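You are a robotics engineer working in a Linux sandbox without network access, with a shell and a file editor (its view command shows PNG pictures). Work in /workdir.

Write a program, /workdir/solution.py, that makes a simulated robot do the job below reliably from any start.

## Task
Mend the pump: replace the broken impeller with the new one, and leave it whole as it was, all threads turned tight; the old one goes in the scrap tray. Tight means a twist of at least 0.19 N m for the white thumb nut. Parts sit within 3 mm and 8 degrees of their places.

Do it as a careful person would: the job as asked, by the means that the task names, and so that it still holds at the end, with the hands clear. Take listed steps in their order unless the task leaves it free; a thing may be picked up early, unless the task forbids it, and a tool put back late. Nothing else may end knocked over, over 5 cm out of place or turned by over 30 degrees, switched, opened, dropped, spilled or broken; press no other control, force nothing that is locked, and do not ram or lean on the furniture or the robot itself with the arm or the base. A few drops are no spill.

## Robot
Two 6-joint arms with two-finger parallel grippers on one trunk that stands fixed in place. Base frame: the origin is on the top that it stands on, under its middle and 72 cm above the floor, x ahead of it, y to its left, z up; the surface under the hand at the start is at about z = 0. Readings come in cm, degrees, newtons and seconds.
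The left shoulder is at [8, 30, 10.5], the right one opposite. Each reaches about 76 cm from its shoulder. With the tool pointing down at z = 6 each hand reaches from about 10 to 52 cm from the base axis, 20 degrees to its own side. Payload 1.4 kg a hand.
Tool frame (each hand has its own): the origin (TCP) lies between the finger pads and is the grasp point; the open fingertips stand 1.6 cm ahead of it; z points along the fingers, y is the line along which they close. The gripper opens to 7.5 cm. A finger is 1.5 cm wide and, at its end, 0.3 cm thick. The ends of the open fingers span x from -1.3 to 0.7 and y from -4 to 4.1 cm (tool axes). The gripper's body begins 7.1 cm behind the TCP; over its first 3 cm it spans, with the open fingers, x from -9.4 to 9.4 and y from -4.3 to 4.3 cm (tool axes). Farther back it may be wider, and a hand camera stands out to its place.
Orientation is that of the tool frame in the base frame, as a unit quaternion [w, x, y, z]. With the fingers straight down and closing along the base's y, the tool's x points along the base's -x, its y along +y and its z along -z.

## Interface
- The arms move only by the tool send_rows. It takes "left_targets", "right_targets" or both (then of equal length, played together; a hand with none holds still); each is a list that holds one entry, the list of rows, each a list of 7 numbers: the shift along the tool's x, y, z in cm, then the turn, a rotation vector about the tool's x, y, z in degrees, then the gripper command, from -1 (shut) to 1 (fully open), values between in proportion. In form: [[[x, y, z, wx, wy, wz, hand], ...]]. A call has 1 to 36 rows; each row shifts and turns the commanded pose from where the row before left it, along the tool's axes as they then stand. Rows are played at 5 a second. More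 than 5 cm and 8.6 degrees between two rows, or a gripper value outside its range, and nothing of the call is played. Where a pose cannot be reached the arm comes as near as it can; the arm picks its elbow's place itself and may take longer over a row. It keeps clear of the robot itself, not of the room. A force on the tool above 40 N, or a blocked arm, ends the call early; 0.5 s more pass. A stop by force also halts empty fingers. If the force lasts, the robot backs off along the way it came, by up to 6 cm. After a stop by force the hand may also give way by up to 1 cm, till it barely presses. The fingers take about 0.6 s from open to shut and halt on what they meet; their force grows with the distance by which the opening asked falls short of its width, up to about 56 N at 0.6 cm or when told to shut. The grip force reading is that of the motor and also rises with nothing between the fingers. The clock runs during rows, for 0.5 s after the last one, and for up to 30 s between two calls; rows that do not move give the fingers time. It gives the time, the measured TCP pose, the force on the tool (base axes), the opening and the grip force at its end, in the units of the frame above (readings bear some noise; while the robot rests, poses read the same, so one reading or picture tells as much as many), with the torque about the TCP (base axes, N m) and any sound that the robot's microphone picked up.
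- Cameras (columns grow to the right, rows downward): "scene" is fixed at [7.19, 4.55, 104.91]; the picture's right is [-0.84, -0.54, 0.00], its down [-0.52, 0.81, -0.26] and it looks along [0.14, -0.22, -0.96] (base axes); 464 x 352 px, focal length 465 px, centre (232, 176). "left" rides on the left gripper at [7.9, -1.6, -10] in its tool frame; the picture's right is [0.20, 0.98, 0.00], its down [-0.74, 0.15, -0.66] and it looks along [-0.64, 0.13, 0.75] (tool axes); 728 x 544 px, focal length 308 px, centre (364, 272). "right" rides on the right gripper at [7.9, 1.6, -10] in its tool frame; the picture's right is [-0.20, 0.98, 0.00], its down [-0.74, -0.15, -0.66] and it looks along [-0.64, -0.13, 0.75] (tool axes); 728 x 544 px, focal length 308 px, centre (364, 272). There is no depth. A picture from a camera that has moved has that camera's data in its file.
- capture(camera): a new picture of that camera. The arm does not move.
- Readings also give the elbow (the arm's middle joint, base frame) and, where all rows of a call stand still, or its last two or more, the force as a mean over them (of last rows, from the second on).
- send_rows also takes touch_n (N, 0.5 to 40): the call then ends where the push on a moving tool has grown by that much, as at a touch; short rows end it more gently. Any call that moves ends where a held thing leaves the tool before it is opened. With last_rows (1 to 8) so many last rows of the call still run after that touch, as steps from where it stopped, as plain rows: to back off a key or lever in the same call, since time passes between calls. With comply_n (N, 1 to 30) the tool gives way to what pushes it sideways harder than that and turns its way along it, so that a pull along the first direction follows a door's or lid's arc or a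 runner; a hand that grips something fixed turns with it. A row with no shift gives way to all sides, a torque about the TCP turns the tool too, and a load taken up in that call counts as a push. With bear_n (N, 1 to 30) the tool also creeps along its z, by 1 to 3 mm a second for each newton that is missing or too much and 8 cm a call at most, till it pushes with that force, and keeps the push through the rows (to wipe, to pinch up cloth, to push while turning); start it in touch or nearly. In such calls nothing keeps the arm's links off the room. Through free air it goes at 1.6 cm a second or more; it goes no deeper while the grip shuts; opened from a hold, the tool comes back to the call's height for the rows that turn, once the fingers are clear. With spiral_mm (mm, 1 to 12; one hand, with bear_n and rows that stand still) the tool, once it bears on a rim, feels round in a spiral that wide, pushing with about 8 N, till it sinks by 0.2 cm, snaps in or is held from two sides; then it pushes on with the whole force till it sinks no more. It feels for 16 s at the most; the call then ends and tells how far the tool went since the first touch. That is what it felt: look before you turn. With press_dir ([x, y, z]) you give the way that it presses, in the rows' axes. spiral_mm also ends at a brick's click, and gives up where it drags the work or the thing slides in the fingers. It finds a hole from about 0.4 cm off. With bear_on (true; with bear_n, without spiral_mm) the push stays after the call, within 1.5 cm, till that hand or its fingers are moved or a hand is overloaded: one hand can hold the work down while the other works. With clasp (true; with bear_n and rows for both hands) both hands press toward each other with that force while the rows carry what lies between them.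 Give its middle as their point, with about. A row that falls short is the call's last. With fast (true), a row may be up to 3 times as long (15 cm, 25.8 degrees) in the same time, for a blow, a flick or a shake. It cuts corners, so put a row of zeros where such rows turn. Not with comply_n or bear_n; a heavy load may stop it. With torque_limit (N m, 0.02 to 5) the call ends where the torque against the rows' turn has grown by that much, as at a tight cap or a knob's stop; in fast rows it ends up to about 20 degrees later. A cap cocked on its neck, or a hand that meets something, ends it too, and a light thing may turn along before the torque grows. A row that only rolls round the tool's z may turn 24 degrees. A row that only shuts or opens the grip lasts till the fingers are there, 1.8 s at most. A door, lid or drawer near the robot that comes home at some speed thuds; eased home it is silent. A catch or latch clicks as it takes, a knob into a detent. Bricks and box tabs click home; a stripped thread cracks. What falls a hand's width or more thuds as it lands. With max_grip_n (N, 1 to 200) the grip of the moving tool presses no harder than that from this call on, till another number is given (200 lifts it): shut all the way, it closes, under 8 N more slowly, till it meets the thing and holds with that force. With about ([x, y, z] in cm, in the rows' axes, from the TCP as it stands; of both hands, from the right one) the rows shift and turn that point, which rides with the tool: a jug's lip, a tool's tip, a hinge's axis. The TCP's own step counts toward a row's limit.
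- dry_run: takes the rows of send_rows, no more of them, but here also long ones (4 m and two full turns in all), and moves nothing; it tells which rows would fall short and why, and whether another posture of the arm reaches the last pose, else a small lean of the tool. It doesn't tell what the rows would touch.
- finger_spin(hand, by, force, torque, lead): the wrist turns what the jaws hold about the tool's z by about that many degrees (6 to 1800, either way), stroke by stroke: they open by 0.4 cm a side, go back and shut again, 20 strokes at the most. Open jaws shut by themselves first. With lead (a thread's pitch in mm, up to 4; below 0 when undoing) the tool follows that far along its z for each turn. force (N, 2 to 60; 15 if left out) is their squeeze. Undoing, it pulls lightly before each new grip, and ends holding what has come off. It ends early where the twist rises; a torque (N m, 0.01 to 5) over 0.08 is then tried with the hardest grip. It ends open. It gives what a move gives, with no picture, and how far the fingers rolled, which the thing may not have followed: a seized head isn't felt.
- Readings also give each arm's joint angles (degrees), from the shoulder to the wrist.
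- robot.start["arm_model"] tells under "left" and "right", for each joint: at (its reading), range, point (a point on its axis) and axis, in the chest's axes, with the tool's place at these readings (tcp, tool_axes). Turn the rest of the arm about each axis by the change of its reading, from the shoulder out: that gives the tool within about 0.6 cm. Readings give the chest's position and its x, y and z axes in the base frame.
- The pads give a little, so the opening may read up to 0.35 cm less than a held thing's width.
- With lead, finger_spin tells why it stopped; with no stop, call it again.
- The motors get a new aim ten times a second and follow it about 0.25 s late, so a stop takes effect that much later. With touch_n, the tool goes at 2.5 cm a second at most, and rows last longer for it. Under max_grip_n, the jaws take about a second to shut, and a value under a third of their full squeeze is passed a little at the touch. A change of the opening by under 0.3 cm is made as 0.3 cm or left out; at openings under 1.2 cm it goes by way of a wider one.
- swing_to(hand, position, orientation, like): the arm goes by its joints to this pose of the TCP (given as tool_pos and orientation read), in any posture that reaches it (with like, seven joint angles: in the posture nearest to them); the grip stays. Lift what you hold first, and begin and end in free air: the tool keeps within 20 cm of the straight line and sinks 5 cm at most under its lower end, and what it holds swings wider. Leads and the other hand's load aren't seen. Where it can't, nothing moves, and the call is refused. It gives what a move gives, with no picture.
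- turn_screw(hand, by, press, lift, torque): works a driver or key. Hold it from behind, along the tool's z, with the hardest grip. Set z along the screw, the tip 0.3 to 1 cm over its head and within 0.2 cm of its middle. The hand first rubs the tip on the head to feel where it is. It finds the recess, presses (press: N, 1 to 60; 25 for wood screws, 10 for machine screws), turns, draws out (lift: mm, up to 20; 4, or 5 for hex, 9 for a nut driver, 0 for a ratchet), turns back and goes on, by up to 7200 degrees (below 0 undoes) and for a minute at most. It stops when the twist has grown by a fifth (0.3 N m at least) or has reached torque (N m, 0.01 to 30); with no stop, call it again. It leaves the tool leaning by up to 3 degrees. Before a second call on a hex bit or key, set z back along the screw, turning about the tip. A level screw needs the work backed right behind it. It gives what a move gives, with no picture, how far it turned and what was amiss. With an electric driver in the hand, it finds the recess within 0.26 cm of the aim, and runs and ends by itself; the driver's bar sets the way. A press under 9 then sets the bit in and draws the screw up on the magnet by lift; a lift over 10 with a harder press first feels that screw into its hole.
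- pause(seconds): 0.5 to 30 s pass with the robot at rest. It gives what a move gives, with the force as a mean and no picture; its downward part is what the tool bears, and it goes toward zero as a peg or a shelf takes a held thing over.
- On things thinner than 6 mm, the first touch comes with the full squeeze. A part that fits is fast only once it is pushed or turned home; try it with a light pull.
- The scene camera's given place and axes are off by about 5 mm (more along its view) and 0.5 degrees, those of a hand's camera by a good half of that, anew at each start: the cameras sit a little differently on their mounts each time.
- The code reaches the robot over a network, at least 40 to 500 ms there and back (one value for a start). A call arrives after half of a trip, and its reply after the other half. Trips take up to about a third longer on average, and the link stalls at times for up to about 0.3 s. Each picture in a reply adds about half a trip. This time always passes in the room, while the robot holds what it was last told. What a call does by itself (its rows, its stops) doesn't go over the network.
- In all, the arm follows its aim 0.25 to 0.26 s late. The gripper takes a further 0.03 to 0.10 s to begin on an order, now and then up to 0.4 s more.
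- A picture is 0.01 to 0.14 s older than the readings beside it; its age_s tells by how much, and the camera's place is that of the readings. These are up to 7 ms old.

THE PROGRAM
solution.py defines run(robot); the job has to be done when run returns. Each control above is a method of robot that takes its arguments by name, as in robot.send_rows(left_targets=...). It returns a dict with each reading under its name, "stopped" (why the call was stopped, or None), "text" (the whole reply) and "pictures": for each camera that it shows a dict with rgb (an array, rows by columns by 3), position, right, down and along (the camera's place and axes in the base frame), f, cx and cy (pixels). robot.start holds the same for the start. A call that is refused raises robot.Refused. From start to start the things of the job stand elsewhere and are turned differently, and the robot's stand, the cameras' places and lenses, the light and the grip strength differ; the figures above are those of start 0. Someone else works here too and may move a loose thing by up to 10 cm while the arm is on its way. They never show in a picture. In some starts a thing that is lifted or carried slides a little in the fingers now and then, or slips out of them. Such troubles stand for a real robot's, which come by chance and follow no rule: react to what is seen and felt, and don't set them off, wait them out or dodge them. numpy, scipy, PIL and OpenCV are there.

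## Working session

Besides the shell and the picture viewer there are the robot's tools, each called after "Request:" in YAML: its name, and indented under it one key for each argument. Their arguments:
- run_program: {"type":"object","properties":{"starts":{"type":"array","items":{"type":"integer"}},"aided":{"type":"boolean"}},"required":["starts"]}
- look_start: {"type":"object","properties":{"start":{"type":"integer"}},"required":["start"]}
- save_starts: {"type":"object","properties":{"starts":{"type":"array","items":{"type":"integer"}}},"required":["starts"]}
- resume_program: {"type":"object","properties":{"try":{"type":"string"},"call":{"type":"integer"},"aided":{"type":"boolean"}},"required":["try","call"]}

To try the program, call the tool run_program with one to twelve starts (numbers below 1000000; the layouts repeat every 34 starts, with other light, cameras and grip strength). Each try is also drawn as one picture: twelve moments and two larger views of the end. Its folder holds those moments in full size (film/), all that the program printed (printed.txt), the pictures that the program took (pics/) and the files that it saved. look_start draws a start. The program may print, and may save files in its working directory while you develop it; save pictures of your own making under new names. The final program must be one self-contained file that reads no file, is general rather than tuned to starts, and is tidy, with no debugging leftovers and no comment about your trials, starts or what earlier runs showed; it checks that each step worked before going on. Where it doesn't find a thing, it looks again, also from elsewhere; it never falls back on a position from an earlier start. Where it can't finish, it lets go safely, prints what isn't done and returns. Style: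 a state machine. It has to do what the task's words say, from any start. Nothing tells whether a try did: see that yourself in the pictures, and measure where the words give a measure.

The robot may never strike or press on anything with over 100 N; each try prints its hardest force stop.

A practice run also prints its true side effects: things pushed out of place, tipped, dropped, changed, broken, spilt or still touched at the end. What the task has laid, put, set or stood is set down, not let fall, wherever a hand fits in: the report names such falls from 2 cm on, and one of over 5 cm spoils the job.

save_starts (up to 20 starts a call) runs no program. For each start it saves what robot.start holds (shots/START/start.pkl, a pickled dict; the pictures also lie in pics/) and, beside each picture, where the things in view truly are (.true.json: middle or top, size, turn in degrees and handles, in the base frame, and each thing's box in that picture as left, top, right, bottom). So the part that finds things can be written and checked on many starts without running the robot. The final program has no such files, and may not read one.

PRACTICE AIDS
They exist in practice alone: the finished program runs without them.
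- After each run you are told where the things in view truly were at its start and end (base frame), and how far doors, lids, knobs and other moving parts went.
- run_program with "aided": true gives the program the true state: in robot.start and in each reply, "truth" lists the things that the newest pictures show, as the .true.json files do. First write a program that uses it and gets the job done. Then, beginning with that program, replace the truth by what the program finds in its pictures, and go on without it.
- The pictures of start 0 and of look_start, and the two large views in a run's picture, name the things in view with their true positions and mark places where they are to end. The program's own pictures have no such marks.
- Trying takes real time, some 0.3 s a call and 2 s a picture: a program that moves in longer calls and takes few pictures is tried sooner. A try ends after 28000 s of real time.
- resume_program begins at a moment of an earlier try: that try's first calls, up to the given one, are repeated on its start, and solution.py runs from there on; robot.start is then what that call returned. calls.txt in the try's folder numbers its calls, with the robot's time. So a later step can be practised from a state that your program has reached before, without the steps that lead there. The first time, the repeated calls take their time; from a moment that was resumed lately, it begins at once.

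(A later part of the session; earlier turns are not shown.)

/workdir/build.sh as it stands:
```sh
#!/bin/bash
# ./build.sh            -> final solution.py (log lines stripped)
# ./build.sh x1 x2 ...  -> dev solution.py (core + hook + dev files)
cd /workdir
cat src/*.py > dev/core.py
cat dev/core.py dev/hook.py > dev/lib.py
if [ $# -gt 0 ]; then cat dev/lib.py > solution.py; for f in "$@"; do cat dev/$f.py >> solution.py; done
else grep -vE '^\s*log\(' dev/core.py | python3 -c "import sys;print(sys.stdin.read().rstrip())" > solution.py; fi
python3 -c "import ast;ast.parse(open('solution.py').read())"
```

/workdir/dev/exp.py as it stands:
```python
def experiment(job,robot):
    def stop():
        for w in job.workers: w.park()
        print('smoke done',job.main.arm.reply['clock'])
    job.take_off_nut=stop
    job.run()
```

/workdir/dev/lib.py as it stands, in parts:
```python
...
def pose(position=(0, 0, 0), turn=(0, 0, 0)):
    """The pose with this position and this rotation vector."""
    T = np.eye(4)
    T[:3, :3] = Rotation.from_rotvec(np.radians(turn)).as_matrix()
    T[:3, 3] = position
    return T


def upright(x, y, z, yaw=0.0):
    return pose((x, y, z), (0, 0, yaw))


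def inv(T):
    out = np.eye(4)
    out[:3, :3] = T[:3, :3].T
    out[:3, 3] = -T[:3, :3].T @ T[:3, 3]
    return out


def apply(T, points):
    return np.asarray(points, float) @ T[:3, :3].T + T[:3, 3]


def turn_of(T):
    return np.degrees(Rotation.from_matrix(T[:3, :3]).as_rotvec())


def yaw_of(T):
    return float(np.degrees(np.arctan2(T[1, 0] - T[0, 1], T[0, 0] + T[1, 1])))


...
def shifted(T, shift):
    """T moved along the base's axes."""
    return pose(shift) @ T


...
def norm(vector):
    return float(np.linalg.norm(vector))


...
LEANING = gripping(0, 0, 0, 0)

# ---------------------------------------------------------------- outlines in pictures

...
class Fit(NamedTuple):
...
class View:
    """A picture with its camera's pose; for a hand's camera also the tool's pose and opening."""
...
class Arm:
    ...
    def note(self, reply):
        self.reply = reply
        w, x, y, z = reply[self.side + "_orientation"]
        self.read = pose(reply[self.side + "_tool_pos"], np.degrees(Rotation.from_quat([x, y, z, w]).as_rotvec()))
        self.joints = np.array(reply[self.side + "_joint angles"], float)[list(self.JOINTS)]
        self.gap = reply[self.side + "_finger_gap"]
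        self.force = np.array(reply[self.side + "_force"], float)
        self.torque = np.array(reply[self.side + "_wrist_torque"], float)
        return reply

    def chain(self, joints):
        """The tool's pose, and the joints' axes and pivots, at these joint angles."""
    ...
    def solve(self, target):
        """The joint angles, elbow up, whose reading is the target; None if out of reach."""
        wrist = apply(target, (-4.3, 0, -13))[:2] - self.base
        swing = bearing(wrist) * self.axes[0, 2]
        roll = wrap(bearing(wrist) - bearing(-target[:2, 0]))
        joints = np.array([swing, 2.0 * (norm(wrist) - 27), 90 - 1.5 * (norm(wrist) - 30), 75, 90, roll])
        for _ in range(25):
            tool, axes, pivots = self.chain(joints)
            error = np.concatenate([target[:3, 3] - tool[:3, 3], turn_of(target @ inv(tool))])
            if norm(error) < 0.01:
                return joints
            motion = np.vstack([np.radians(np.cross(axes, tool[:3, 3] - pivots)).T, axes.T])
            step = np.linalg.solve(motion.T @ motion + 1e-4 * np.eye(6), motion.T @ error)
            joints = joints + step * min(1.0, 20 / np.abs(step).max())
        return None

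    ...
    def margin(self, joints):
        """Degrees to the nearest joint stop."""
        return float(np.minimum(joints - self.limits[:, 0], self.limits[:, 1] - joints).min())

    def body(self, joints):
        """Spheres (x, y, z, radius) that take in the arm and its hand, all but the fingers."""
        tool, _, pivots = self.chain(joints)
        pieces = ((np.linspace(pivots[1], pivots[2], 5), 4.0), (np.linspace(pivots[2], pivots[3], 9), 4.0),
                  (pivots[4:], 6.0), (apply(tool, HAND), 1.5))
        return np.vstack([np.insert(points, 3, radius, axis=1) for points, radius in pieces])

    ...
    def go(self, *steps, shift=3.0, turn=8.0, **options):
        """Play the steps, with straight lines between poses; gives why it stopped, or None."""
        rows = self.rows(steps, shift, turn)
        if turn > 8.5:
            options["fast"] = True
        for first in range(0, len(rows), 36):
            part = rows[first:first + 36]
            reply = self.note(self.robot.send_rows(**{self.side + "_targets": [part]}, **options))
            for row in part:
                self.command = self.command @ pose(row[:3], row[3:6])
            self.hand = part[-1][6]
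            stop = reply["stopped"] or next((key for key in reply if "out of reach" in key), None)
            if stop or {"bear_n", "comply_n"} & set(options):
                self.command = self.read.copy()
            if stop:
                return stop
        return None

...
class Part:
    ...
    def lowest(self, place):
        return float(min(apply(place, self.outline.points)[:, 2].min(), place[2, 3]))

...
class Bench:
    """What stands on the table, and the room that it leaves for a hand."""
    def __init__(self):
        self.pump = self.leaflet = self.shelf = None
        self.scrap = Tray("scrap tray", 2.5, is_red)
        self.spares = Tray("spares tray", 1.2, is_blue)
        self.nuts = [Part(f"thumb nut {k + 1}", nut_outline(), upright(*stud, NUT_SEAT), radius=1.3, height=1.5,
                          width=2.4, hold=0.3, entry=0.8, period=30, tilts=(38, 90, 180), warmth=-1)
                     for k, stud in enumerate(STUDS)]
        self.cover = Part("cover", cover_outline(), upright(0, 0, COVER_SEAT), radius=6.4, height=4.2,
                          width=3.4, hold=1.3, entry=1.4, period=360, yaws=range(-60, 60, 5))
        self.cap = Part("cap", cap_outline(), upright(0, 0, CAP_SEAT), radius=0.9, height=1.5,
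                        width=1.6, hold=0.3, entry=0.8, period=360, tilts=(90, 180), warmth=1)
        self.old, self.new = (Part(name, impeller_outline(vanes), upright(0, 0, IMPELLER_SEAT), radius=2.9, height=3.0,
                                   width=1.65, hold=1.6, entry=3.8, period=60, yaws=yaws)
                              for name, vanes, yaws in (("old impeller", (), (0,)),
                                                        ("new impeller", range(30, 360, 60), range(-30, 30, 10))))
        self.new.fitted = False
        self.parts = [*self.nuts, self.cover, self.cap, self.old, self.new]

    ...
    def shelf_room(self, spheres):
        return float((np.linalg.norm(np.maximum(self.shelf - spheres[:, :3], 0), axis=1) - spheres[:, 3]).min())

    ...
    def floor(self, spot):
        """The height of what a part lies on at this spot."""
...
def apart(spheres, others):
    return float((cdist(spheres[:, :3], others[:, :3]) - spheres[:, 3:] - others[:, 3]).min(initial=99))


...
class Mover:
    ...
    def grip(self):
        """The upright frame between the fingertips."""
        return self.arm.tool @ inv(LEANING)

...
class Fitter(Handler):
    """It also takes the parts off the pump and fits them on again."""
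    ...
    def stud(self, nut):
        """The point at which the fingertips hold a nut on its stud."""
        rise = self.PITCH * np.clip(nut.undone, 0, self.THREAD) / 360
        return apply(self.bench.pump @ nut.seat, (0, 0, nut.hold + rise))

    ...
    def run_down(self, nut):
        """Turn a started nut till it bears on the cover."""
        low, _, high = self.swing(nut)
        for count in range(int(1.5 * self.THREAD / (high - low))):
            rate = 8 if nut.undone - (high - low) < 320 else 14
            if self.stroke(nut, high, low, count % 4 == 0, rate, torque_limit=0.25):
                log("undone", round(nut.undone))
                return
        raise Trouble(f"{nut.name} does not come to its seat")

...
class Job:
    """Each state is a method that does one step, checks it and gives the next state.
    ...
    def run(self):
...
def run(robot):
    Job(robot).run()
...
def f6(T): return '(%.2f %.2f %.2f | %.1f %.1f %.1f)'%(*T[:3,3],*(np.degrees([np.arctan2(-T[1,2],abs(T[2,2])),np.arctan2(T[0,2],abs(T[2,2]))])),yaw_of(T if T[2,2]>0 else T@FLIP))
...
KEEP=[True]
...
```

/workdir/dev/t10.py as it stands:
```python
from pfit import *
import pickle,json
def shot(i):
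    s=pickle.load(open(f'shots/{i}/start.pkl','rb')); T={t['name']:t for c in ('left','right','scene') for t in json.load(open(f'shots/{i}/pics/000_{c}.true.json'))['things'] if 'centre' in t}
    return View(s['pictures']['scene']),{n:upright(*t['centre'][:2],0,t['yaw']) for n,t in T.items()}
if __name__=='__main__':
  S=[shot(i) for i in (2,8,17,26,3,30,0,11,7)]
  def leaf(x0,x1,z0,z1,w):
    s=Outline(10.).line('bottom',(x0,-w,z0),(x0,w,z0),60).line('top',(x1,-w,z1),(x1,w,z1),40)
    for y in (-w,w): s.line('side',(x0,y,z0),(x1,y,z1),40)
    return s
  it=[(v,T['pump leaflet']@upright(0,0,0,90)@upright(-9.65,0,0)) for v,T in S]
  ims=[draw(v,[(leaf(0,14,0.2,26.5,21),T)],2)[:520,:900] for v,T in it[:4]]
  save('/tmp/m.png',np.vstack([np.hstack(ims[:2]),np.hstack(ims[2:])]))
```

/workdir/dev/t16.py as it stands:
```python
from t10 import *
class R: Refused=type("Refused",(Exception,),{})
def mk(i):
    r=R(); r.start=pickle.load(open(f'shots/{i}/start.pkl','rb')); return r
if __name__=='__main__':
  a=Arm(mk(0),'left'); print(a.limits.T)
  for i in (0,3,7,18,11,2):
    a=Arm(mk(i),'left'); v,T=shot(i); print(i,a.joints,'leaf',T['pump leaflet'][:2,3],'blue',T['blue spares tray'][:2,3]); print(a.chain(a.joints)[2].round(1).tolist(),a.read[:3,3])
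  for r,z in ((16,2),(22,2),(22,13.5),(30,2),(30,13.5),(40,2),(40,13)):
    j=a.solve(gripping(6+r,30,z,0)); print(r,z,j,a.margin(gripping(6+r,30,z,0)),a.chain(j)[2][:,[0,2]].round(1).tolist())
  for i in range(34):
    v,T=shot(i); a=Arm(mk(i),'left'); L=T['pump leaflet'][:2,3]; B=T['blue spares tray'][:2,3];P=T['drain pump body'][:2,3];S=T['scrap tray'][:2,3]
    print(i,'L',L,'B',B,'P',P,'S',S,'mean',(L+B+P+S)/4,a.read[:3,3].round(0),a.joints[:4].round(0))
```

```bash
cd /workdir && cat > dev/mock.py <<'E'
"""Offline control-flow check: perfect arm, perfect vision, crude contacts. usage: mock.py layouts..."""
import sys,os,io,time,traceback,contextlib
from t16 import *
import lib
lib.KEEP[0]=False; lib.checkpoint=lambda *a,**k:None
_log=[]
def mlog(tag,x=None,*a):
    _log.append((tag,x.state.__name__ if type(x).__name__=='Job' else ''))
lib.log=mlog
class Mock:
    Refused=type("Refused",(Exception,),{})
    def __init__(s,i,tight=True):
        s.start=mk(i).start; s.r=dict(s.start); s.t=0; s.n=0; s.tight=tight; s.held=False; s.notes=[]; s.minapart=99; s.minshelf=99
    def bind(s,job):
        s.job=job; s.W={w.arm.side:w for w in job.workers}; s.T={k:w.arm.read.copy() for k,w in s.W.items()}; s.J={k:w.arm.joints.copy() for k,w in s.W.items()}
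    def capture(s,camera):
        p=dict(s.start['pictures'][camera]); s.t+=0.6; s.n+=1
        if camera!='scene':
            C=s.T[camera]@s.W[camera].arm.given_mount; p.update(position=C[:3,3],right=C[:3,0],down=C[:3,1],along=C[:3,2])
        return dict(s.r,pictures={camera:p})
    def send_rows(s,**k):
        side='left' if 'left_targets' in k else 'right'; rows=k[side+'_targets'][0]; w=s.W[side]; a=w.arm; b=s.job.bench; T=s.T[side]; s.n+=1
        assert 1<=len(rows)<=36; m=3 if k.get('fast') else 1; stop=None; r={x:v for x,v in s.r.items() if 'out of reach' not in x}; gap=r[side+'_finger_gap']
        s.held&=side==s.job.main.arm.side; tq=0
        for row in rows:
            if norm(row[:3])>5*m or norm(row[3:6])>8.6*m: raise s.Refused('row too long')
            N=T@pose(row[:3],row[3:6]); j=a.solve(N); s.t+=0.2
            if j is None or a.margin(j)<0: r['out of reach']=1; s.notes.append(f'OOR {s.job.state.__name__} {side} {f6(N)} {j}'); break
            up=(N-T)[2,3]; P=w.load
            if P and k.get('touch_n') and up<0 and P.lowest(N@P.held)<b.floor((N@P.held)[:2,3]): stop='touch'; break
            if P is b.cap and k.get('touch_n') and up>0 and s.tight and not (s.held and k['touch_n']>25) and (N@P.held)[2,3]<9.9 and b.old.fitted: stop='touch'; break
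            T=N; s.J[side]=j; o=s.W['left' if side=='right' else 'right']
            if b.shelf is not None and not w.arm.chain(j)[0][2,2]>-0.6: s.minshelf=min(s.minshelf,b.shelf_room(a.body(j)))
            s.minapart=min(s.minapart,apart(a.body(j),o.arm.body(s.J[o.arm.side])))
            want=(row[6]+1)*3.75
            near=[p for p in b.parts if p is P or (p.fitted or p.place is not None) and norm(apply(b.pump@p.seat if p.fitted else p.place,(0,0,p.hold))-(T@inv(LEANING))[:3,3])<1.2] if b.pump is not None else []
            gap=max([want]+[p.width for p in near])
            for nut in b.nuts:
                if nut in near and nut.fitted and gap<2.5:
                    nut._u=getattr(nut,'_u',0)-row[5]*(-1)*(-1) if False else getattr(nut,'_u',0)+turn_of(T@inv(T@inv(pose(row[:3],row[3:6]))))[2]
                    tq=0.07+0.0135*max(-nut._u,0)
                    if k.get('torque_limit') and tq>k['torque_limit']: stop='torque'; nut._u=0
            if stop: break
        if k.get('bear_n'):
            if w.load:
                P=w.load; h=(T@P.held)[2,3]-P.seat[2,3]-b.pump[2,3]-(0.6 if P in b.nuts else 0); T=shifted(T,(0,0,-h)); P._u=2160-120
            else: T=shifted(T,(0,0,-1.2)); s.held=True
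            s.J[side]=a.solve(T)
        s.T[side]=T; q=Rotation.from_matrix(T[:3,:3]).as_quat(); ja=np.zeros(7); ja[list(a.JOINTS)]=s.J[side]; s.t+=0.8
        r.update({side+'_tool_pos':T[:3,3],side+'_orientation':[q[3],*q[:3]],side+'_joint angles':ja,side+'_finger_gap':gap,side+'_wrist_torque':[0,0,tq],'stopped':stop,'clock':s.t,'text':''})
        s.r=r; return r
good=lambda place:Fit(place,100,.9,.9)
View.find=lambda s,o,prior,*a,**k:good(prior)
View.locate=lambda s,o,prior,*a,**k:good(prior)
Bench.is_part=lambda *a:True
def comes_off(s):
    n=min(s.bench.nuts,key=lambda n:norm(s.stud(n)-s.grip[:3,3])); return getattr(n,'_u',0)>=2160
Fitter.comes_off=comes_off
def play(i,**k):
    R=Mock(i,**k); J=Job(R); R.bind(J); v,T=shot(i); b=J.bench
    def fp(view): b.pump=T['drain pump body']; return True
    def fl(view): b.leaflet=T['pump leaflet']@upright(0,0,0,90)@upright(-9.65,0,0); return True
    def ft(tray,n):
        def f(view): tray.place=upright(*T[n][:2,3],0,yaw_of(T[n])); return R.n>1 or i%2 or tray is b.spares
        return f
    b.find_pump,b.find_leaflet,b.scrap.find,b.spares.find=fp,fl,ft(b.scrap,'scrap tray'),ft(b.spares,'blue spares tray')
    out=io.StringIO(); t=time.time()
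    try:
        with contextlib.redirect_stdout(out): J.run()
    except Exception: traceback.print_exc()
    print(i,f'sim {R.t:.0f}s calls {R.n} cpu {time.time()-t:.0f}s apart {R.minapart:.1f} shelf {R.minshelf:.1f}',out.getvalue().replace('\n',' | ')[:400],R.notes[:2],flush=True)
if __name__=='__main__':
    for i in map(int,sys.argv[1:]): play(i)
E
./build.sh xa; python3 dev/mock.py 3 8 2 2>&1 | cut -c1-700
```

```text
3 sim 1044s calls 410 cpu 15s apart 2.3 shelf 3.0 The pump is mended. |  []
8 sim 1018s calls 406 cpu 20s apart 3.3 shelf 3.1 The pump is mended. |  []
2 sim 1122s calls 461 cpu 22s apart 2.4 shelf 3.2 The pump is mended. |  []
```

```bash
cd /workdir && (python3 dev/mock.py 0 1 4 5 6 7 9 10 11 12 13 14 15 16 17 > /tmp/a.txt 2>&1 &  python3 dev/mock.py 18 19 20 21 22 23 24 25 26 27 28 29 30 31 32 33 > /tmp/b.txt 2>&1; wait); cat /tmp/a.txt /tmp/b.txt | cut -c1-420
```

```text
0 sim 1040s calls 411 cpu 16s apart 2.9 shelf 3.5 The pump is mended. |  []
1 sim 1062s calls 424 cpu 16s apart 2.6 shelf 3.3 The pump is mended. |  []
4 sim 1042s calls 411 cpu 16s apart 2.9 shelf 2.2 The pump is mended. |  []
5 sim 1077s calls 427 cpu 16s apart 2.6 shelf 3.1 The pump is mended. |  []
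6 sim 1068s calls 426 cpu 15s apart 2.3 shelf 1.9 The pump is mended. |  []
7 sim 1046s calls 413 cpu 15s apart 3.1 shelf 3.6 The pump is mended. |  []
9 sim 1064s calls 421 cpu 16s apart 2.8 shelf 1.8 The pump is mended. |  []
10 sim 1048s calls 412 cpu 16s apart 2.4 shelf 2.0 The pump is mended. |  []
11 sim 994s calls 392 cpu 15s apart 2.2 shelf 2.2 The pump is mended. |  []
12 sim 1041s calls 411 cpu 15s apart 2.6 shelf 2.5 The pump is mended. |  []
13 sim 1042s calls 409 cpu 15s apart 2.5 shelf 3.1 The pump is mended. |  []
14 sim 1046s calls 412 cpu 16s apart 2.5 shelf 2.5 The pump is mended. |  []
15 sim 1030s calls 409 cpu 15s apart 2.4 shelf 2.8 The pump is mended. |  []
16 sim 1047s calls 411 cpu 15s apart 3.2 shelf 3.0 The pump is mended. |  []
17 sim 1017s calls 404 cpu 20s apart 3.3 shelf 3.0 The pump is mended. |  []
18 sim 1061s calls 422 cpu 16s apart 2.4 shelf 3.8 The pump is mended. |  []
19 sim 1032s calls 409 cpu 16s apart 3.0 shelf 3.2 The pump is mended. |  []
20 sim 1044s calls 411 cpu 16s apart 2.5 shelf 3.8 The pump is mended. |  []
21 sim 1043s calls 410 cpu 16s apart 2.6 shelf 3.8 The pump is mended. |  []
22 sim 1078s calls 429 cpu 15s apart 2.3 shelf 1.1 The pump is mended. |  []
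23 sim 1041s calls 409 cpu 16s apart 2.4 shelf 3.4 The pump is mended. |  []
24 sim 1046s calls 412 cpu 15s apart 2.3 shelf 3.6 The pump is mended. |  []
25 sim 1032s calls 409 cpu 16s apart 2.4 shelf 3.6 The pump is mended. |  []
26 sim 1008s calls 404 cpu 21s apart 2.4 shelf 3.6 The pump is mended. |  []
27 sim 1045s calls 410 cpu 15s apart 2.4 shelf 2.1 The pump is mended. |  []
28 sim 1051s calls 412 cpu 16s apart 2.5 shelf 3.1 The pump is mended. |  []
29 sim 1045s calls 410 cpu 16s apart 2.6 shelf 2.3 The pump is mended. |  []
30 sim 1013s calls 405 cpu 20s apart 3.3 shelf 3.1 The pump is mended. |  []
31 sim 1044s calls 410 cpu 15s apart 2.4 shelf 2.7 The pump is mended. |  []
32 sim 1045s calls 415 cpu 15s apart 2.4 shelf 2.8 The pump is mended. |  []
33 sim 1004s calls 396 cpu 15s apart 2.2 shelf 3.0 The pump is mended. |  []
```

```bash
cd /workdir && sed -i 's/s.minshelf=min(s.minshelf,b.shelf_room(a.body(j)))/\n                sr=b.shelf_room(a.body(j))\n                if sr<s.minshelf: s.minshelf=sr; s.where=[f.name for f in traceback.extract_stack()[-7:-3]]+[f6(T),int(np.argmin(np.linalg.norm(np.maximum(b.shelf-a.body(j)[:,:3],0),axis=1)-a.body(j)[:,3]))]/; s/R.notes\[:2\],flush/R.notes[:2],R.where if R.minshelf<2.3 else "",flush/' dev/mock.py && (python3 dev/mock.py 22 6 4 & python3 dev/mock.py 9 27 10; wait) 2>&1 | cut -c1-300
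```

```text
22 sim 1078s calls 429 cpu 16s apart 2.3 shelf 1.1 The pump is mended. |  [] ['use', 'park', 'stand_by', 'glide', '(39.95 29.59 14.50 | 0.5 0.5 0.5)', 14]
9 sim 1064s calls 421 cpu 16s apart 2.8 shelf 1.8 The pump is mended. |  [] ['use', 'park', 'stand_by', 'glide', '(30.08 24.12 14.50 | 0.5 0.2 -0.5)', 10]
6 sim 1068s calls 426 cpu 16s apart 2.3 shelf 1.9 The pump is mended. |  [] ['use', 'park', 'stand_by', 'glide', '(30.16 24.13 14.50 | 0.6 0.5 -0.5)', 10]
27 sim 1045s calls 410 cpu 16s apart 2.4 shelf 2.1 The pump is mended. |  [] ['use', 'park', 'stand_by', 'glide', '(30.10 24.17 14.50 | 0.5 0.3 -0.6)', 10]
4 sim 1042s calls 411 cpu 16s apart 2.9 shelf 2.2 The pump is mended. |  [] ['lay_down', 'hold_over', 'travel', 'glide', '(25.44 14.06 9.49 | -5.6 14.0 21.4)', 12]
10 sim 1048s calls 412 cpu 16s apart 2.4 shelf 2.0 The pump is mended. |  [] ['use', 'park', 'stand_by', 'glide', '(30.15 24.13 14.50 | 0.6 0.3 -0.5)', 9]
```

```bash
cd /workdir && ./build.sh xa && rm -rf old/src_run022 && cp -r src old/src_run022 && rm -rf runs/021_* && df -h /workdir | tail -1
```

```text
/dev/vda        252G  4.7G   77G   6% /
```

Request:
run_program:
  starts: [340,342,343,344,348,349,353,357,361,372,60,373]
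  aided: true

```text
start 340: the program ran to its end; ended at 1593 s after 687 calls; force stops 0; side effects: none; picture: runs/022_start340/film.png
truly, at the start (base frame, cm): drain pump body middle [21.7, -16.0, 5.2], turned -35.0 degrees; new impeller middle [24.2, 13.2, 1.9], turned -74.0 degrees; grey pump cover middle [22.3, -15.1, 10.0], turned -35.0 degrees; orange shaft cap middle [21.7, -16.0, 10.3], turned -35.0 degrees; white thumb nut middle [24.8, -11.6, 9.2], turned -35.0 degrees; white thumb nut middle [16.3, -15.5, 9.2], turned -35.0 degrees; white thumb nut middle [23.9, -20.9, 9.2], turned -35.0 degrees; broken impeller middle [21.7, -16.0, 8.0], turned -35.0 degrees; scrap tray middle [22.7, -38.0, 1.3], turned -75.0 degrees; pump leaflet middle [58.2, -14.3, 13.3], turned -92.0 degrees; blue spares tray middle [24.2, 13.2, 0.6], turned -74.0 degrees
truly, at the end (base frame, cm): drain pump body middle [21.4, -16.1, 5.2], turned -36.0 degrees; new impeller middle [21.4, -16.1, 8.0], turned -97.0 degrees; grey pump cover middle [22.1, -15.4, 10.0], turned -37.0 degrees; orange shaft cap middle [21.4, -16.1, 10.3], turned -39.0 degrees; white thumb nut middle [24.6, -11.8, 9.2], turned -49.0 degrees; white thumb nut middle [16.0, -15.5, 9.2], turned 79.0 degrees; white thumb nut middle [23.6, -21.1, 9.2], turned -33.0 degrees; broken impeller middle [23.6, -37.8, 1.9], turned -56.0 degrees; scrap tray top [22.7, -38.0, 0.4], turned -75.0 degrees; scrap tray middle [22.7, -38.0, 1.3], turned -75.0 degrees; blue spares tray middle [24.2, 13.2, 0.6], turned -74.0 degrees; pump leaflet middle [58.2, -14.3, 13.3], turned -92.0 degrees
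take_off_cap: the pump is not where it was
fit_cap: the cap does not go on
screw_on_nut: the thumb nut 1 is not where it was
screw_on_nut: the thumb nut 1 has slid in the fingers
screw_on_nut: the thumb nut 3 has slid in the fingers
screw_on_nut: thumb nut 3 does not take its thread
screw_on_nut: the thumb nut 3 has slid in the fingers
screw_on_nut: the thumb nut 3 has slid in the fingers
The pump is mended.

start 342: the program ran to its end; ended at 657 s after 240 calls; force stops 0; side effects: none; picture: runs/022_start342/film.png
truly, at the start (base frame, cm): drain pump body middle [14.9, 2.3, 5.2], turned -85.0 degrees; new impeller middle [23.6, 34.0, 1.9], turned -91.0 degrees; grey pump cover middle [16.0, 2.4, 10.0], turned -85.0 degrees; orange shaft cap middle [14.9, 2.3, 10.3], turned -85.0 degrees; white thumb nut middle [20.3, 2.7, 9.2], turned -85.0 degrees; white thumb nut middle [11.8, 6.7, 9.2], turned -85.0 degrees; white thumb nut middle [12.6, -2.6, 9.2], turned -85.0 degrees; scrap tray top [25.0, -21.9, 0.4], turned -102.0 degrees; scrap tray middle [25.0, -21.9, 1.3], turned -102.0 degrees; blue spares tray middle [23.6, 34.0, 0.6], turned -91.0 degrees; pump leaflet middle [57.6, 4.4, 13.3], turned -99.0 degrees
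truly, at the end (base frame, cm): drain pump body middle [14.7, 2.4, 5.2], turned -85.0 degrees; new impeller middle [23.6, 34.0, 1.9], turned -91.0 degrees; grey pump cover middle [31.8, 15.2, 2.1], turned -46.0 degrees; orange shaft cap middle [35.6, -5.2, 0.8], turned -64.0 degrees; white thumb nut middle [28.0, -8.0, 0.8], turned 177.0 degrees; white thumb nut middle [36.7, 25.0, 0.8], turned -25.0 degrees; white thumb nut middle [38.5, 3.9, 0.8], turned -64.0 degrees; broken impeller middle [30.5, 1.4, 1.5], turned -87.0 degrees; scrap tray top [25.0, -21.9, 0.4], turned -102.0 degrees; blue spares tray middle [23.6, 34.0, 0.6], turned -91.0 degrees; scrap tray middle [25.0, -21.9, 1.3], turned -102.0 degrees
scrap_old_impeller: the right arm was held up on its way
scrap_old_impeller: the right arm was held up on its way
scrap_old_impeller: the right arm was held up on its way
scrap_old_impeller: the right arm was held up on its way
scrap_old_impeller: the right arm was held up on its way
scrap_old_impeller: the right arm was held up on its way
scrap_old_impeller: the right arm was held up on its way
Stopped at scrap_old_impeller. Not done: thumb nut 1, thumb nut 2, thumb nut 3, cover, cap, old impeller, new impeller.

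start 343: the program ran to its end; ended at 1154 s after 468 calls; force stops 0; side effects: none; picture: runs/022_start343/film.png
truly, at the start (base frame, cm): drain pump body middle [26.7, -6.6, 5.2], turned -101.0 degrees; new impeller middle [23.9, 23.7, 1.9], turned -91.0 degrees; grey pump cover middle [27.8, -6.8, 10.0], turned -101.0 degrees; orange shaft cap middle [26.7, -6.6, 10.3], turned -101.0 degrees; white thumb nut middle [32.0, -7.6, 9.2], turned -101.0 degrees; white thumb nut middle [24.9, -1.5, 9.2], turned -101.0 degrees; white thumb nut middle [23.2, -10.7, 9.2], turned -101.0 degrees; scrap tray top [22.9, -29.5, 0.4], turned -77.0 degrees; blue spares tray middle [23.9, 23.7, 0.6], turned -91.0 degrees; scrap tray middle [22.9, -29.5, 1.3], turned -77.0 degrees; pump leaflet middle [58.4, -3.6, 13.3], turned -92.0 degrees
truly, at the end (base frame, cm): drain pump body middle [26.5, -6.7, 5.2], turned -101.0 degrees; grey pump cover middle [27.4, -6.9, 10.0], turned -101.0 degrees; orange shaft cap middle [26.5, -6.7, 10.3], turned -102.0 degrees; white thumb nut middle [31.8, -7.7, 9.2], turned -112.0 degrees; white thumb nut middle [24.7, -1.6, 9.2], turned -119.0 degrees; white thumb nut middle [22.9, -10.7, 9.2], turned -162.0 degrees; broken impeller middle [23.4, -29.1, 1.9], turned -89.0 degrees; scrap tray top [22.9, -29.5, 0.4], turned -77.0 degrees; scrap tray middle [22.9, -29.5, 1.3], turned -77.0 degrees; blue spares tray middle [23.9, 23.7, 0.6], turned -91.0 degrees
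screw_on_nut: the thumb nut 3 has slid in the fingers
The pump is mended.

start 344: the program ran to its end; ended at 556 s after 206 calls; force stops 0; side effects: none; picture: runs/022_start344/film.png
truly, at the start (base frame, cm): drain pump body middle [23.1, -13.9, 5.2], turned -132.0 degrees; new impeller middle [25.8, 14.2, 1.9], turned -107.0 degrees; grey pump cover middle [23.9, -14.6, 10.0], turned -132.0 degrees; white thumb nut middle [27.1, -17.5, 9.2], turned -132.0 degrees; white thumb nut middle [24.3, -8.6, 9.2], turned -132.0 degrees; white thumb nut middle [18.0, -15.5, 9.2], turned -132.0 degrees; scrap tray top [23.9, -41.5, 0.4], turned -112.0 degrees; blue spares tray middle [25.8, 14.2, 0.6], turned -107.0 degrees; pump leaflet middle [57.5, -15.8, 13.3], turned -86.0 degrees; scrap tray middle [23.9, -41.5, 1.3], turned -112.0 degrees
truly, at the end (base frame, cm): drain pump body middle [23.1, -13.9, 5.2], turned -133.0 degrees; new impeller middle [15.9, -0.1, 1.5], turned -141.0 degrees; grey pump cover middle [37.1, -25.8, 2.1], turned -167.0 degrees; orange shaft cap middle [38.5, -36.8, 0.8], turned 171.0 degrees; white thumb nut middle [32.9, -4.0, 0.8], turned 54.0 degrees; white thumb nut middle [39.8, -10.2, 0.8], turned 169.0 degrees; broken impeller middle [23.1, -13.9, 8.0], turned -133.0 degrees; scrap tray top [23.9, -41.5, 0.4], turned -112.0 degrees; scrap tray middle [23.9, -41.5, 1.3], turned -112.0 degrees; blue spares tray middle [25.8, 14.2, 0.6], turned -107.0 degrees; pump leaflet middle [57.5, -15.8, 13.3], turned -86.0 degrees
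take_off_cap: the left arm was stopped: stopped in row 20 (left hand): the arm was blocked; the commanded pose is now the measured one
put_in_order: the left arm was stopped: stopped in row 2 (left hand): the arm was blocked (forearm on something outside); the commanded pose is now the measured one
put_in_order: the left arm was stopped: stopped in row 2 (left hand): the arm was blocked (forearm on something outside); the commanded pose is now the measured one
put_in_order: the left arm was stopped: stopped in row 2 (left hand): the arm was blocked (forearm on something outside); the commanded pose is now the measured one
put_in_order: the left arm was stopped: stopped in row 2 (left hand): the arm was blocked (forearm on something outside); the commanded pose is now the measured one
put_in_order: the left arm was stopped: stopped in row 2 (left hand): the arm was blocked (forearm on something outside); the commanded pose is now the measured one
put_in_order: the left arm was stopped: stopped in row 2 (left hand): the arm was blocked (forearm on something outside); the commanded pose is now the measured one
Stopped at take_off_cap. Not done: thumb nut 1, thumb nut 2, thumb nut 3, cover, cap, old impeller, new impeller.

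start 348: the program ran to its end; ended at 1216 s after 443 calls; force stops 0; side effects: none; picture: runs/022_start348/film.png
truly, at the start (base frame, cm): drain pump body middle [24.1, 19.6, 5.2], turned -26.0 degrees; new impeller middle [25.7, 44.4, 1.9], turned -100.0 degrees; grey pump cover middle [24.6, 20.6, 10.0], turned -26.0 degrees; orange shaft cap middle [24.1, 19.6, 10.3], turned -26.0 degrees; white thumb nut middle [26.5, 24.4, 9.2], turned -26.0 degrees; white thumb nut middle [18.7, 19.2, 9.2], turned -26.0 degrees; white thumb nut middle [27.2, 15.1, 9.2], turned -26.0 degrees; scrap tray top [23.9, -9.6, 0.4], turned -118.0 degrees; pump leaflet middle [59.7, 16.6, 13.3], turned -86.0 degrees; blue spares tray middle [25.7, 44.4, 0.6], turned -100.0 degrees; scrap tray middle [23.9, -9.6, 1.3], turned -118.0 degrees
truly, at the end (base frame, cm): drain pump body middle [24.0, 19.8, 5.2], turned -26.0 degrees; grey pump cover middle [24.4, 20.7, 10.0], turned -26.0 degrees; orange shaft cap middle [24.0, 19.8, 10.3], turned -15.0 degrees; white thumb nut middle [26.4, 24.6, 9.2], turned 63.0 degrees; white thumb nut middle [18.6, 19.4, 9.2], turned -113.0 degrees; white thumb nut middle [27.0, 15.3, 9.2], turned -134.0 degrees; broken impeller middle [25.0, -9.8, 1.9], turned -60.0 degrees; scrap tray top [23.9, -9.6, 0.4], turned -118.0 degrees; blue spares tray middle [25.7, 44.4, 0.6], turned -100.0 degrees; scrap tray middle [23.9, -9.6, 1.3], turned -118.0 degrees; pump leaflet middle [59.7, 16.6, 13.3], turned -86.0 degrees
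The pump is mended.

start 349: the program ran to its end; ended at 233 s after 84 calls; force stops 0; side effects: none; picture: runs/022_start349/film.png
truly, at the start (base frame, cm): drain pump body middle [19.3, -3.6, 5.2], turned -120.0 degrees; new impeller middle [25.1, 22.3, 1.9], turned -88.0 degrees; grey pump cover middle [20.2, -4.2, 10.0], turned -120.0 degrees; orange shaft cap middle [19.3, -3.6, 10.3], turned -120.0 degrees; white thumb nut middle [23.9, -6.3, 9.2], turned -120.0 degrees; white thumb nut middle [19.2, 1.8, 9.2], turned -120.0 degrees; white thumb nut middle [14.6, -6.4, 9.2], turned -120.0 degrees; scrap tray top [25.1, -32.2, 0.4], turned -74.0 degrees; blue spares tray middle [25.1, 22.3, 0.6], turned -88.0 degrees; scrap tray middle [25.1, -32.2, 1.3], turned -74.0 degrees; pump leaflet middle [58.3, -4.8, 13.3], turned -93.0 degrees
truly, at the end (base frame, cm): drain pump body middle [20.3, -4.4, 5.2], turned -125.0 degrees; new impeller middle [22.9, 9.0, 1.5], turned -66.0 degrees; grey pump cover middle [21.2, -5.0, 10.0], turned -125.0 degrees; orange shaft cap middle [20.3, -4.4, 10.3], turned -125.0 degrees; white thumb nut middle [24.7, -7.5, 9.8], turned -8.0 degrees; white thumb nut middle [20.7, 1.0, 9.2], turned -125.0 degrees; white thumb nut middle [15.4, -6.7, 9.2], turned -125.0 degrees; scrap tray top [25.1, -32.2, 0.4], turned -74.0 degrees; scrap tray middle [25.1, -32.2, 1.3], turned -74.0 degrees; blue spares tray middle [25.1, 22.3, 0.6], turned -88.0 degrees
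take_off_nut: the thumb nut 1 slipped out of the fingers
put_in_order: the thumb nut 1 is out of reach
put_in_order: the thumb nut 1 is out of reach
put_in_order: the thumb nut 1 is out of reach
put_in_order: the thumb nut 1 is out of reach
put_in_order: the thumb nut 1 is out of reach
put_in_order: the thumb nut 1 is out of reach
Stopped at take_off_nut. Not done: thumb nut 1, thumb nut 2, thumb nut 3, cover, cap, old impeller, new impeller.

start 353: the program ran to its end; ended at 880 s after 406 calls; force stops 0; side effects: none; picture: runs/022_start353/film.png
truly, at the start (base frame, cm): drain pump body middle [27.0, -11.5, 5.2], turned -81.0 degrees; new impeller middle [25.7, 13.4, 1.9], turned -89.0 degrees; grey pump cover middle [28.1, -11.4, 10.0], turned -81.0 degrees; orange shaft cap middle [27.0, -11.5, 10.3], turned -81.0 degrees; white thumb nut middle [32.3, -10.7, 9.2], turned -81.0 degrees; white thumb nut middle [23.6, -7.4, 9.2], turned -81.0 degrees; white thumb nut middle [25.1, -16.6, 9.2], turned -81.0 degrees; blue spares tray middle [25.7, 13.4, 0.6], turned -89.0 degrees; scrap tray middle [23.9, -41.2, 1.3], turned -79.0 degrees; pump leaflet middle [56.2, -12.2, 13.3], turned -95.0 degrees
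truly, at the end (base frame, cm): drain pump body middle [26.9, -11.6, 5.2], turned -80.0 degrees; new impeller middle [27.0, -11.5, 8.0], turned -141.0 degrees; grey pump cover middle [38.4, -28.4, 2.1], turned -119.0 degrees; orange shaft cap middle [38.9, 0.6, 0.8], turned -37.0 degrees; white thumb nut middle [41.4, -15.9, 0.8], turned -141.0 degrees; white thumb nut middle [13.7, -8.7, 0.8], turned -139.0 degrees; white thumb nut middle [40.3, -6.9, 0.8], turned -83.0 degrees; broken impeller middle [23.8, -41.1, 1.9], turned -116.0 degrees; scrap tray middle [23.9, -41.2, 1.3], turned -79.0 degrees; blue spares tray middle [25.7, 13.4, 0.6], turned -89.0 degrees; pump leaflet middle [56.2, -12.2, 13.3], turned -95.0 degrees
fit_cap: the cap has slid in the fingers
fit_cap: the cap has slid in the fingers
fit_cap: the cap has slid in the fingers
fit_cap: the cap has slid in the fingers
fit_cap: the cap has slid in the fingers
fit_cap: the cap has slid in the fingers
fit_cap: the cap has slid in the fingers
Stopped at fit_cap. Not done: thumb nut 1, thumb nut 2, thumb nut 3, cover, cap.

start 357: the program ran to its end; ended at 1069 s after 437 calls; force stops 0; side effects: none; picture: runs/022_start357/film.png
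truly, at the start (base frame, cm): drain pump body middle [35.1, 18.8, 5.2], turned -113.0 degrees; new impeller middle [25.7, 44.4, 1.9], turned -78.0 degrees; grey pump cover middle [36.1, 18.4, 10.0], turned -113.0 degrees; orange shaft cap middle [35.1, 18.8, 10.3], turned -113.0 degrees; white thumb nut middle [40.0, 16.7, 9.2], turned -113.0 degrees; white thumb nut middle [34.4, 24.2, 9.2], turned -113.0 degrees; white thumb nut middle [30.7, 15.6, 9.2], turned -113.0 degrees; scrap tray top [25.8, -9.8, 0.4], turned -115.0 degrees; blue spares tray middle [25.7, 44.4, 0.6], turned -78.0 degrees; pump leaflet middle [59.4, 13.9, 13.3], turned -94.0 degrees; scrap tray middle [25.8, -9.8, 1.3], turned -115.0 degrees
truly, at the end (base frame, cm): drain pump body middle [35.1, 18.9, 5.2], turned -113.0 degrees; grey pump cover middle [36.0, 18.5, 10.0], turned -114.0 degrees; orange shaft cap middle [35.1, 18.9, 10.3], turned -113.0 degrees; white thumb nut middle [40.0, 16.8, 9.2], turned -137.0 degrees; white thumb nut middle [34.5, 24.3, 9.2], turned -130.0 degrees; white thumb nut middle [30.8, 15.7, 9.2], turned -146.0 degrees; broken impeller middle [25.7, -9.6, 1.9], turned -156.0 degrees; scrap tray top [25.8, -9.8, 0.4], turned -115.0 degrees; blue spares tray middle [25.7, 44.4, 0.6], turned -78.0 degrees; scrap tray middle [25.8, -9.8, 1.3], turned -115.0 degrees; pump leaflet middle [59.4, 13.9, 13.3], turned -94.0 degrees
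The pump is mended.

start 361: the program ran to its end; ended at 1358 s after 618 calls; force stops 0; side effects: none; picture: runs/022_start361/film.png
truly, at the start (base frame, cm): drain pump body middle [21.3, -11.5, 5.2], turned -136.0 degrees; new impeller middle [23.8, 13.9, 1.9], turned -109.0 degrees; grey pump cover middle [22.0, -12.3, 10.0], turned -136.0 degrees; orange shaft cap middle [21.3, -11.5, 10.3], turned -136.0 degrees; white thumb nut middle [25.0, -15.3, 9.2], turned -136.0 degrees; white thumb nut middle [22.7, -6.3, 9.2], turned -136.0 degrees; white thumb nut middle [16.0, -12.8, 9.2], turned -136.0 degrees; blue spares tray middle [23.8, 13.9, 0.6], turned -109.0 degrees; scrap tray middle [24.8, -42.0, 1.3], turned -82.0 degrees; pump leaflet middle [57.7, -13.9, 13.3], turned -92.0 degrees
truly, at the end (base frame, cm): drain pump body middle [21.2, -12.4, 5.2], turned -128.0 degrees; grey pump cover middle [22.0, -13.1, 10.0], turned -128.0 degrees; orange shaft cap middle [21.2, -12.4, 10.3], turned -129.0 degrees; white thumb nut middle [25.4, -15.7, 9.2], turned -97.0 degrees; white thumb nut middle [22.0, -7.0, 9.2], turned -12.0 degrees; white thumb nut middle [16.2, -14.4, 9.2], turned -10.0 degrees; broken impeller middle [24.8, -41.1, 1.9], turned 153.0 degrees; scrap tray middle [24.8, -42.0, 1.3], turned -82.0 degrees; blue spares tray middle [23.8, 13.9, 0.6], turned -109.0 degrees; pump leaflet middle [57.7, -13.9, 13.3], turned -92.0 degrees
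take_off_cap: the pump is not where it was
The pump is mended.

start 372: the program ran to its end; ended at 956 s after 422 calls; force stops 0; side effects: none; picture: runs/022_start372/film.png
truly, at the start (base frame, cm): drain pump body middle [18.7, -9.8, 5.2], turned -146.0 degrees; new impeller middle [25.3, 14.6, 1.9], turned -102.0 degrees; grey pump cover middle [19.3, -10.7, 10.0], turned -146.0 degrees; orange shaft cap middle [18.7, -9.8, 10.3], turned -146.0 degrees; white thumb nut middle [21.7, -14.2, 9.2], turned -146.0 degrees; white thumb nut middle [21.0, -4.9, 9.2], turned -146.0 degrees; white thumb nut middle [13.3, -10.2, 9.2], turned -146.0 degrees; scrap tray top [23.9, -41.1, 0.4], turned -86.0 degrees; blue spares tray middle [25.3, 14.6, 0.6], turned -102.0 degrees; scrap tray middle [23.9, -41.1, 1.3], turned -86.0 degrees; pump leaflet middle [58.6, -13.4, 13.3], turned -87.0 degrees
truly, at the end (base frame, cm): drain pump body middle [19.0, -12.4, 5.2], turned -155.0 degrees; grey pump cover middle [19.5, -13.4, 10.0], turned -155.0 degrees; orange shaft cap middle [19.0, -12.4, 10.3], turned -150.0 degrees; white thumb nut middle [21.3, -17.3, 9.2], turned 150.0 degrees; white thumb nut middle [3.9, 5.8, 0.8], turned -87.0 degrees; white thumb nut middle [37.4, -30.5, 0.8], turned -165.0 degrees; broken impeller middle [23.2, -40.8, 1.9], turned 153.0 degrees; scrap tray middle [23.9, -41.1, 1.3], turned -86.0 degrees; blue spares tray middle [25.3, 14.6, 0.6], turned -102.0 degrees; pump leaflet middle [58.6, -13.4, 13.3], turned -87.0 degrees
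fit_cover: the cover slipped out of the fingers
screw_on_nut: the thumb nut 2 slipped out of the fingers
screw_on_nut: the thumb nut 2 is out of reach
screw_on_nut: the thumb nut 2 is out of reach
screw_on_nut: the thumb nut 2 is out of reach
screw_on_nut: the thumb nut 2 is out of reach
screw_on_nut: the thumb nut 2 is out of reach
screw_on_nut: the thumb nut 2 is out of reach
Stopped at screw_on_nut. Not done: thumb nut 2, thumb nut 3.

start 60: the program ran to its end; ended at 835 s after 289 calls; force stops 0; side effects: none; picture: runs/022_start60/film.png
truly, at the start (base frame, cm): drain pump body middle [15.5, 14.2, 5.2], turned -154.0 degrees; new impeller middle [20.1, 37.7, 1.9], turned -89.0 degrees; grey pump cover middle [16.0, 13.3, 10.0], turned -154.0 degrees; white thumb nut middle [17.9, 9.4, 9.2], turned -154.0 degrees; white thumb nut middle [18.5, 18.7, 9.2], turned -154.0 degrees; white thumb nut middle [10.2, 14.6, 9.2], turned -154.0 degrees; scrap tray top [18.9, -16.9, 0.4], turned -89.0 degrees; pump leaflet middle [52.7, 10.4, 13.3], turned -89.0 degrees; blue spares tray middle [20.1, 37.7, 0.6], turned -89.0 degrees; scrap tray middle [18.9, -16.9, 1.3], turned -89.0 degrees
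truly, at the end (base frame, cm): drain pump body middle [15.2, 15.4, 5.2], turned -150.0 degrees; new impeller middle [20.1, 37.7, 1.9], turned -89.0 degrees; grey pump cover middle [29.5, 0.6, 2.1], turned 177.0 degrees; orange shaft cap middle [11.7, -4.2, 0.8], turned 104.0 degrees; white thumb nut middle [7.5, 0.1, 0.8], turned -64.0 degrees; white thumb nut middle [27.7, 23.0, 0.8], turned -66.0 degrees; broken impeller middle [15.1, 15.4, 8.0], turned -150.0 degrees; scrap tray top [18.9, -16.9, 0.4], turned -89.0 degrees; blue spares tray middle [20.1, 37.7, 0.6], turned -89.0 degrees; scrap tray middle [18.9, -16.9, 1.3], turned -89.0 degrees; pump leaflet middle [52.7, 10.4, 13.3], turned -89.0 degrees
take_off_cap: the pump is not where it was
survey: the pump, the leaflet or a tray is not to be seen
survey: the pump, the leaflet or a tray is not to be seen
survey: the pump, the leaflet or a tray is not to be seen
survey: the pump, the leaflet or a tray is not to be seen
survey: the pump, the leaflet or a tray is not to be seen
survey: the pump, the leaflet or a tray is not to be seen
Stopped at take_off_cap. Not done: thumb nut 1, thumb nut 2, thumb nut 3, cover, cap, old impeller, new impeller.

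start 373: the program ran to its end; ended at 1347 s after 604 calls; force stops 0; side effects: none; picture: runs/022_start373/film.png
truly, at the start (base frame, cm): drain pump body middle [35.8, -16.1, 5.2], turned -84.0 degrees; new impeller middle [23.3, 13.3, 1.9], turned -94.0 degrees; grey pump cover middle [36.9, -16.0, 10.0], turned -84.0 degrees; orange shaft cap middle [35.8, -16.1, 10.3], turned -84.0 degrees; white thumb nut middle [41.1, -15.6, 9.2], turned -84.0 degrees; white thumb nut middle [32.6, -11.7, 9.2], turned -84.0 degrees; white thumb nut middle [33.5, -21.0, 9.2], turned -84.0 degrees; scrap tray top [23.1, -39.4, 0.4], turned -125.0 degrees; blue spares tray middle [23.3, 13.3, 0.6], turned -94.0 degrees; pump leaflet middle [56.5, -13.6, 13.3], turned -95.0 degrees; scrap tray middle [23.1, -39.4, 1.3], turned -125.0 degrees
truly, at the end (base frame, cm): drain pump body middle [33.2, -16.4, 5.2], turned -83.0 degrees; new impeller middle [33.2, -16.4, 8.0], turned -137.0 degrees; grey pump cover middle [34.1, -16.2, 10.0], turned -82.0 degrees; orange shaft cap middle [33.2, -16.4, 10.3], turned -81.0 degrees; white thumb nut middle [38.5, -15.7, 9.2], turned -55.0 degrees; white thumb nut middle [21.3, -16.7, 0.8], turned -114.0 degrees; white thumb nut middle [37.4, -1.0, 0.8], turned 176.0 degrees; broken impeller middle [23.7, -39.4, 1.9], turned -95.0 degrees; scrap tray top [23.1, -39.4, 0.4], turned -125.0 degrees; scrap tray middle [23.1, -39.4, 1.3], turned -125.0 degrees; blue spares tray middle [23.3, 13.3, 0.6], turned -94.0 degrees; pump leaflet middle [56.5, -13.6, 13.3], turned -95.0 degrees
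take_off_cap: the left arm was stopped: stopped in row 3 (left hand): the arm was blocked (forearm on something outside); the commanded pose is now the measured one
take_off_cap: the left arm was stopped: stopped in row 14 (left hand): the arm was blocked (forearm on something outside); the commanded pose is now the measured one
take_off_cap: the left arm was stopped: stopped in row 14 (left hand): the arm was blocked (forearm on something outside); the commanded pose is now the measured one
fit_cover: the cover does not go home
screw_on_nut: thumb nut 1 does not get tight
screw_on_nut: the thumb nut 2 is out of reach
screw_on_nut: the thumb nut 2 is out of reach
screw_on_nut: the thumb nut 2 is out of reach
screw_on_nut: the thumb nut 2 is out of reach
screw_on_nut: the thumb nut 2 is out of reach
screw_on_nut: the thumb nut 2 is out of reach
screw_on_nut: the thumb nut 2 is out of reach
Stopped at screw_on_nut. Not done: thumb nut 2, thumb nut 3.
```

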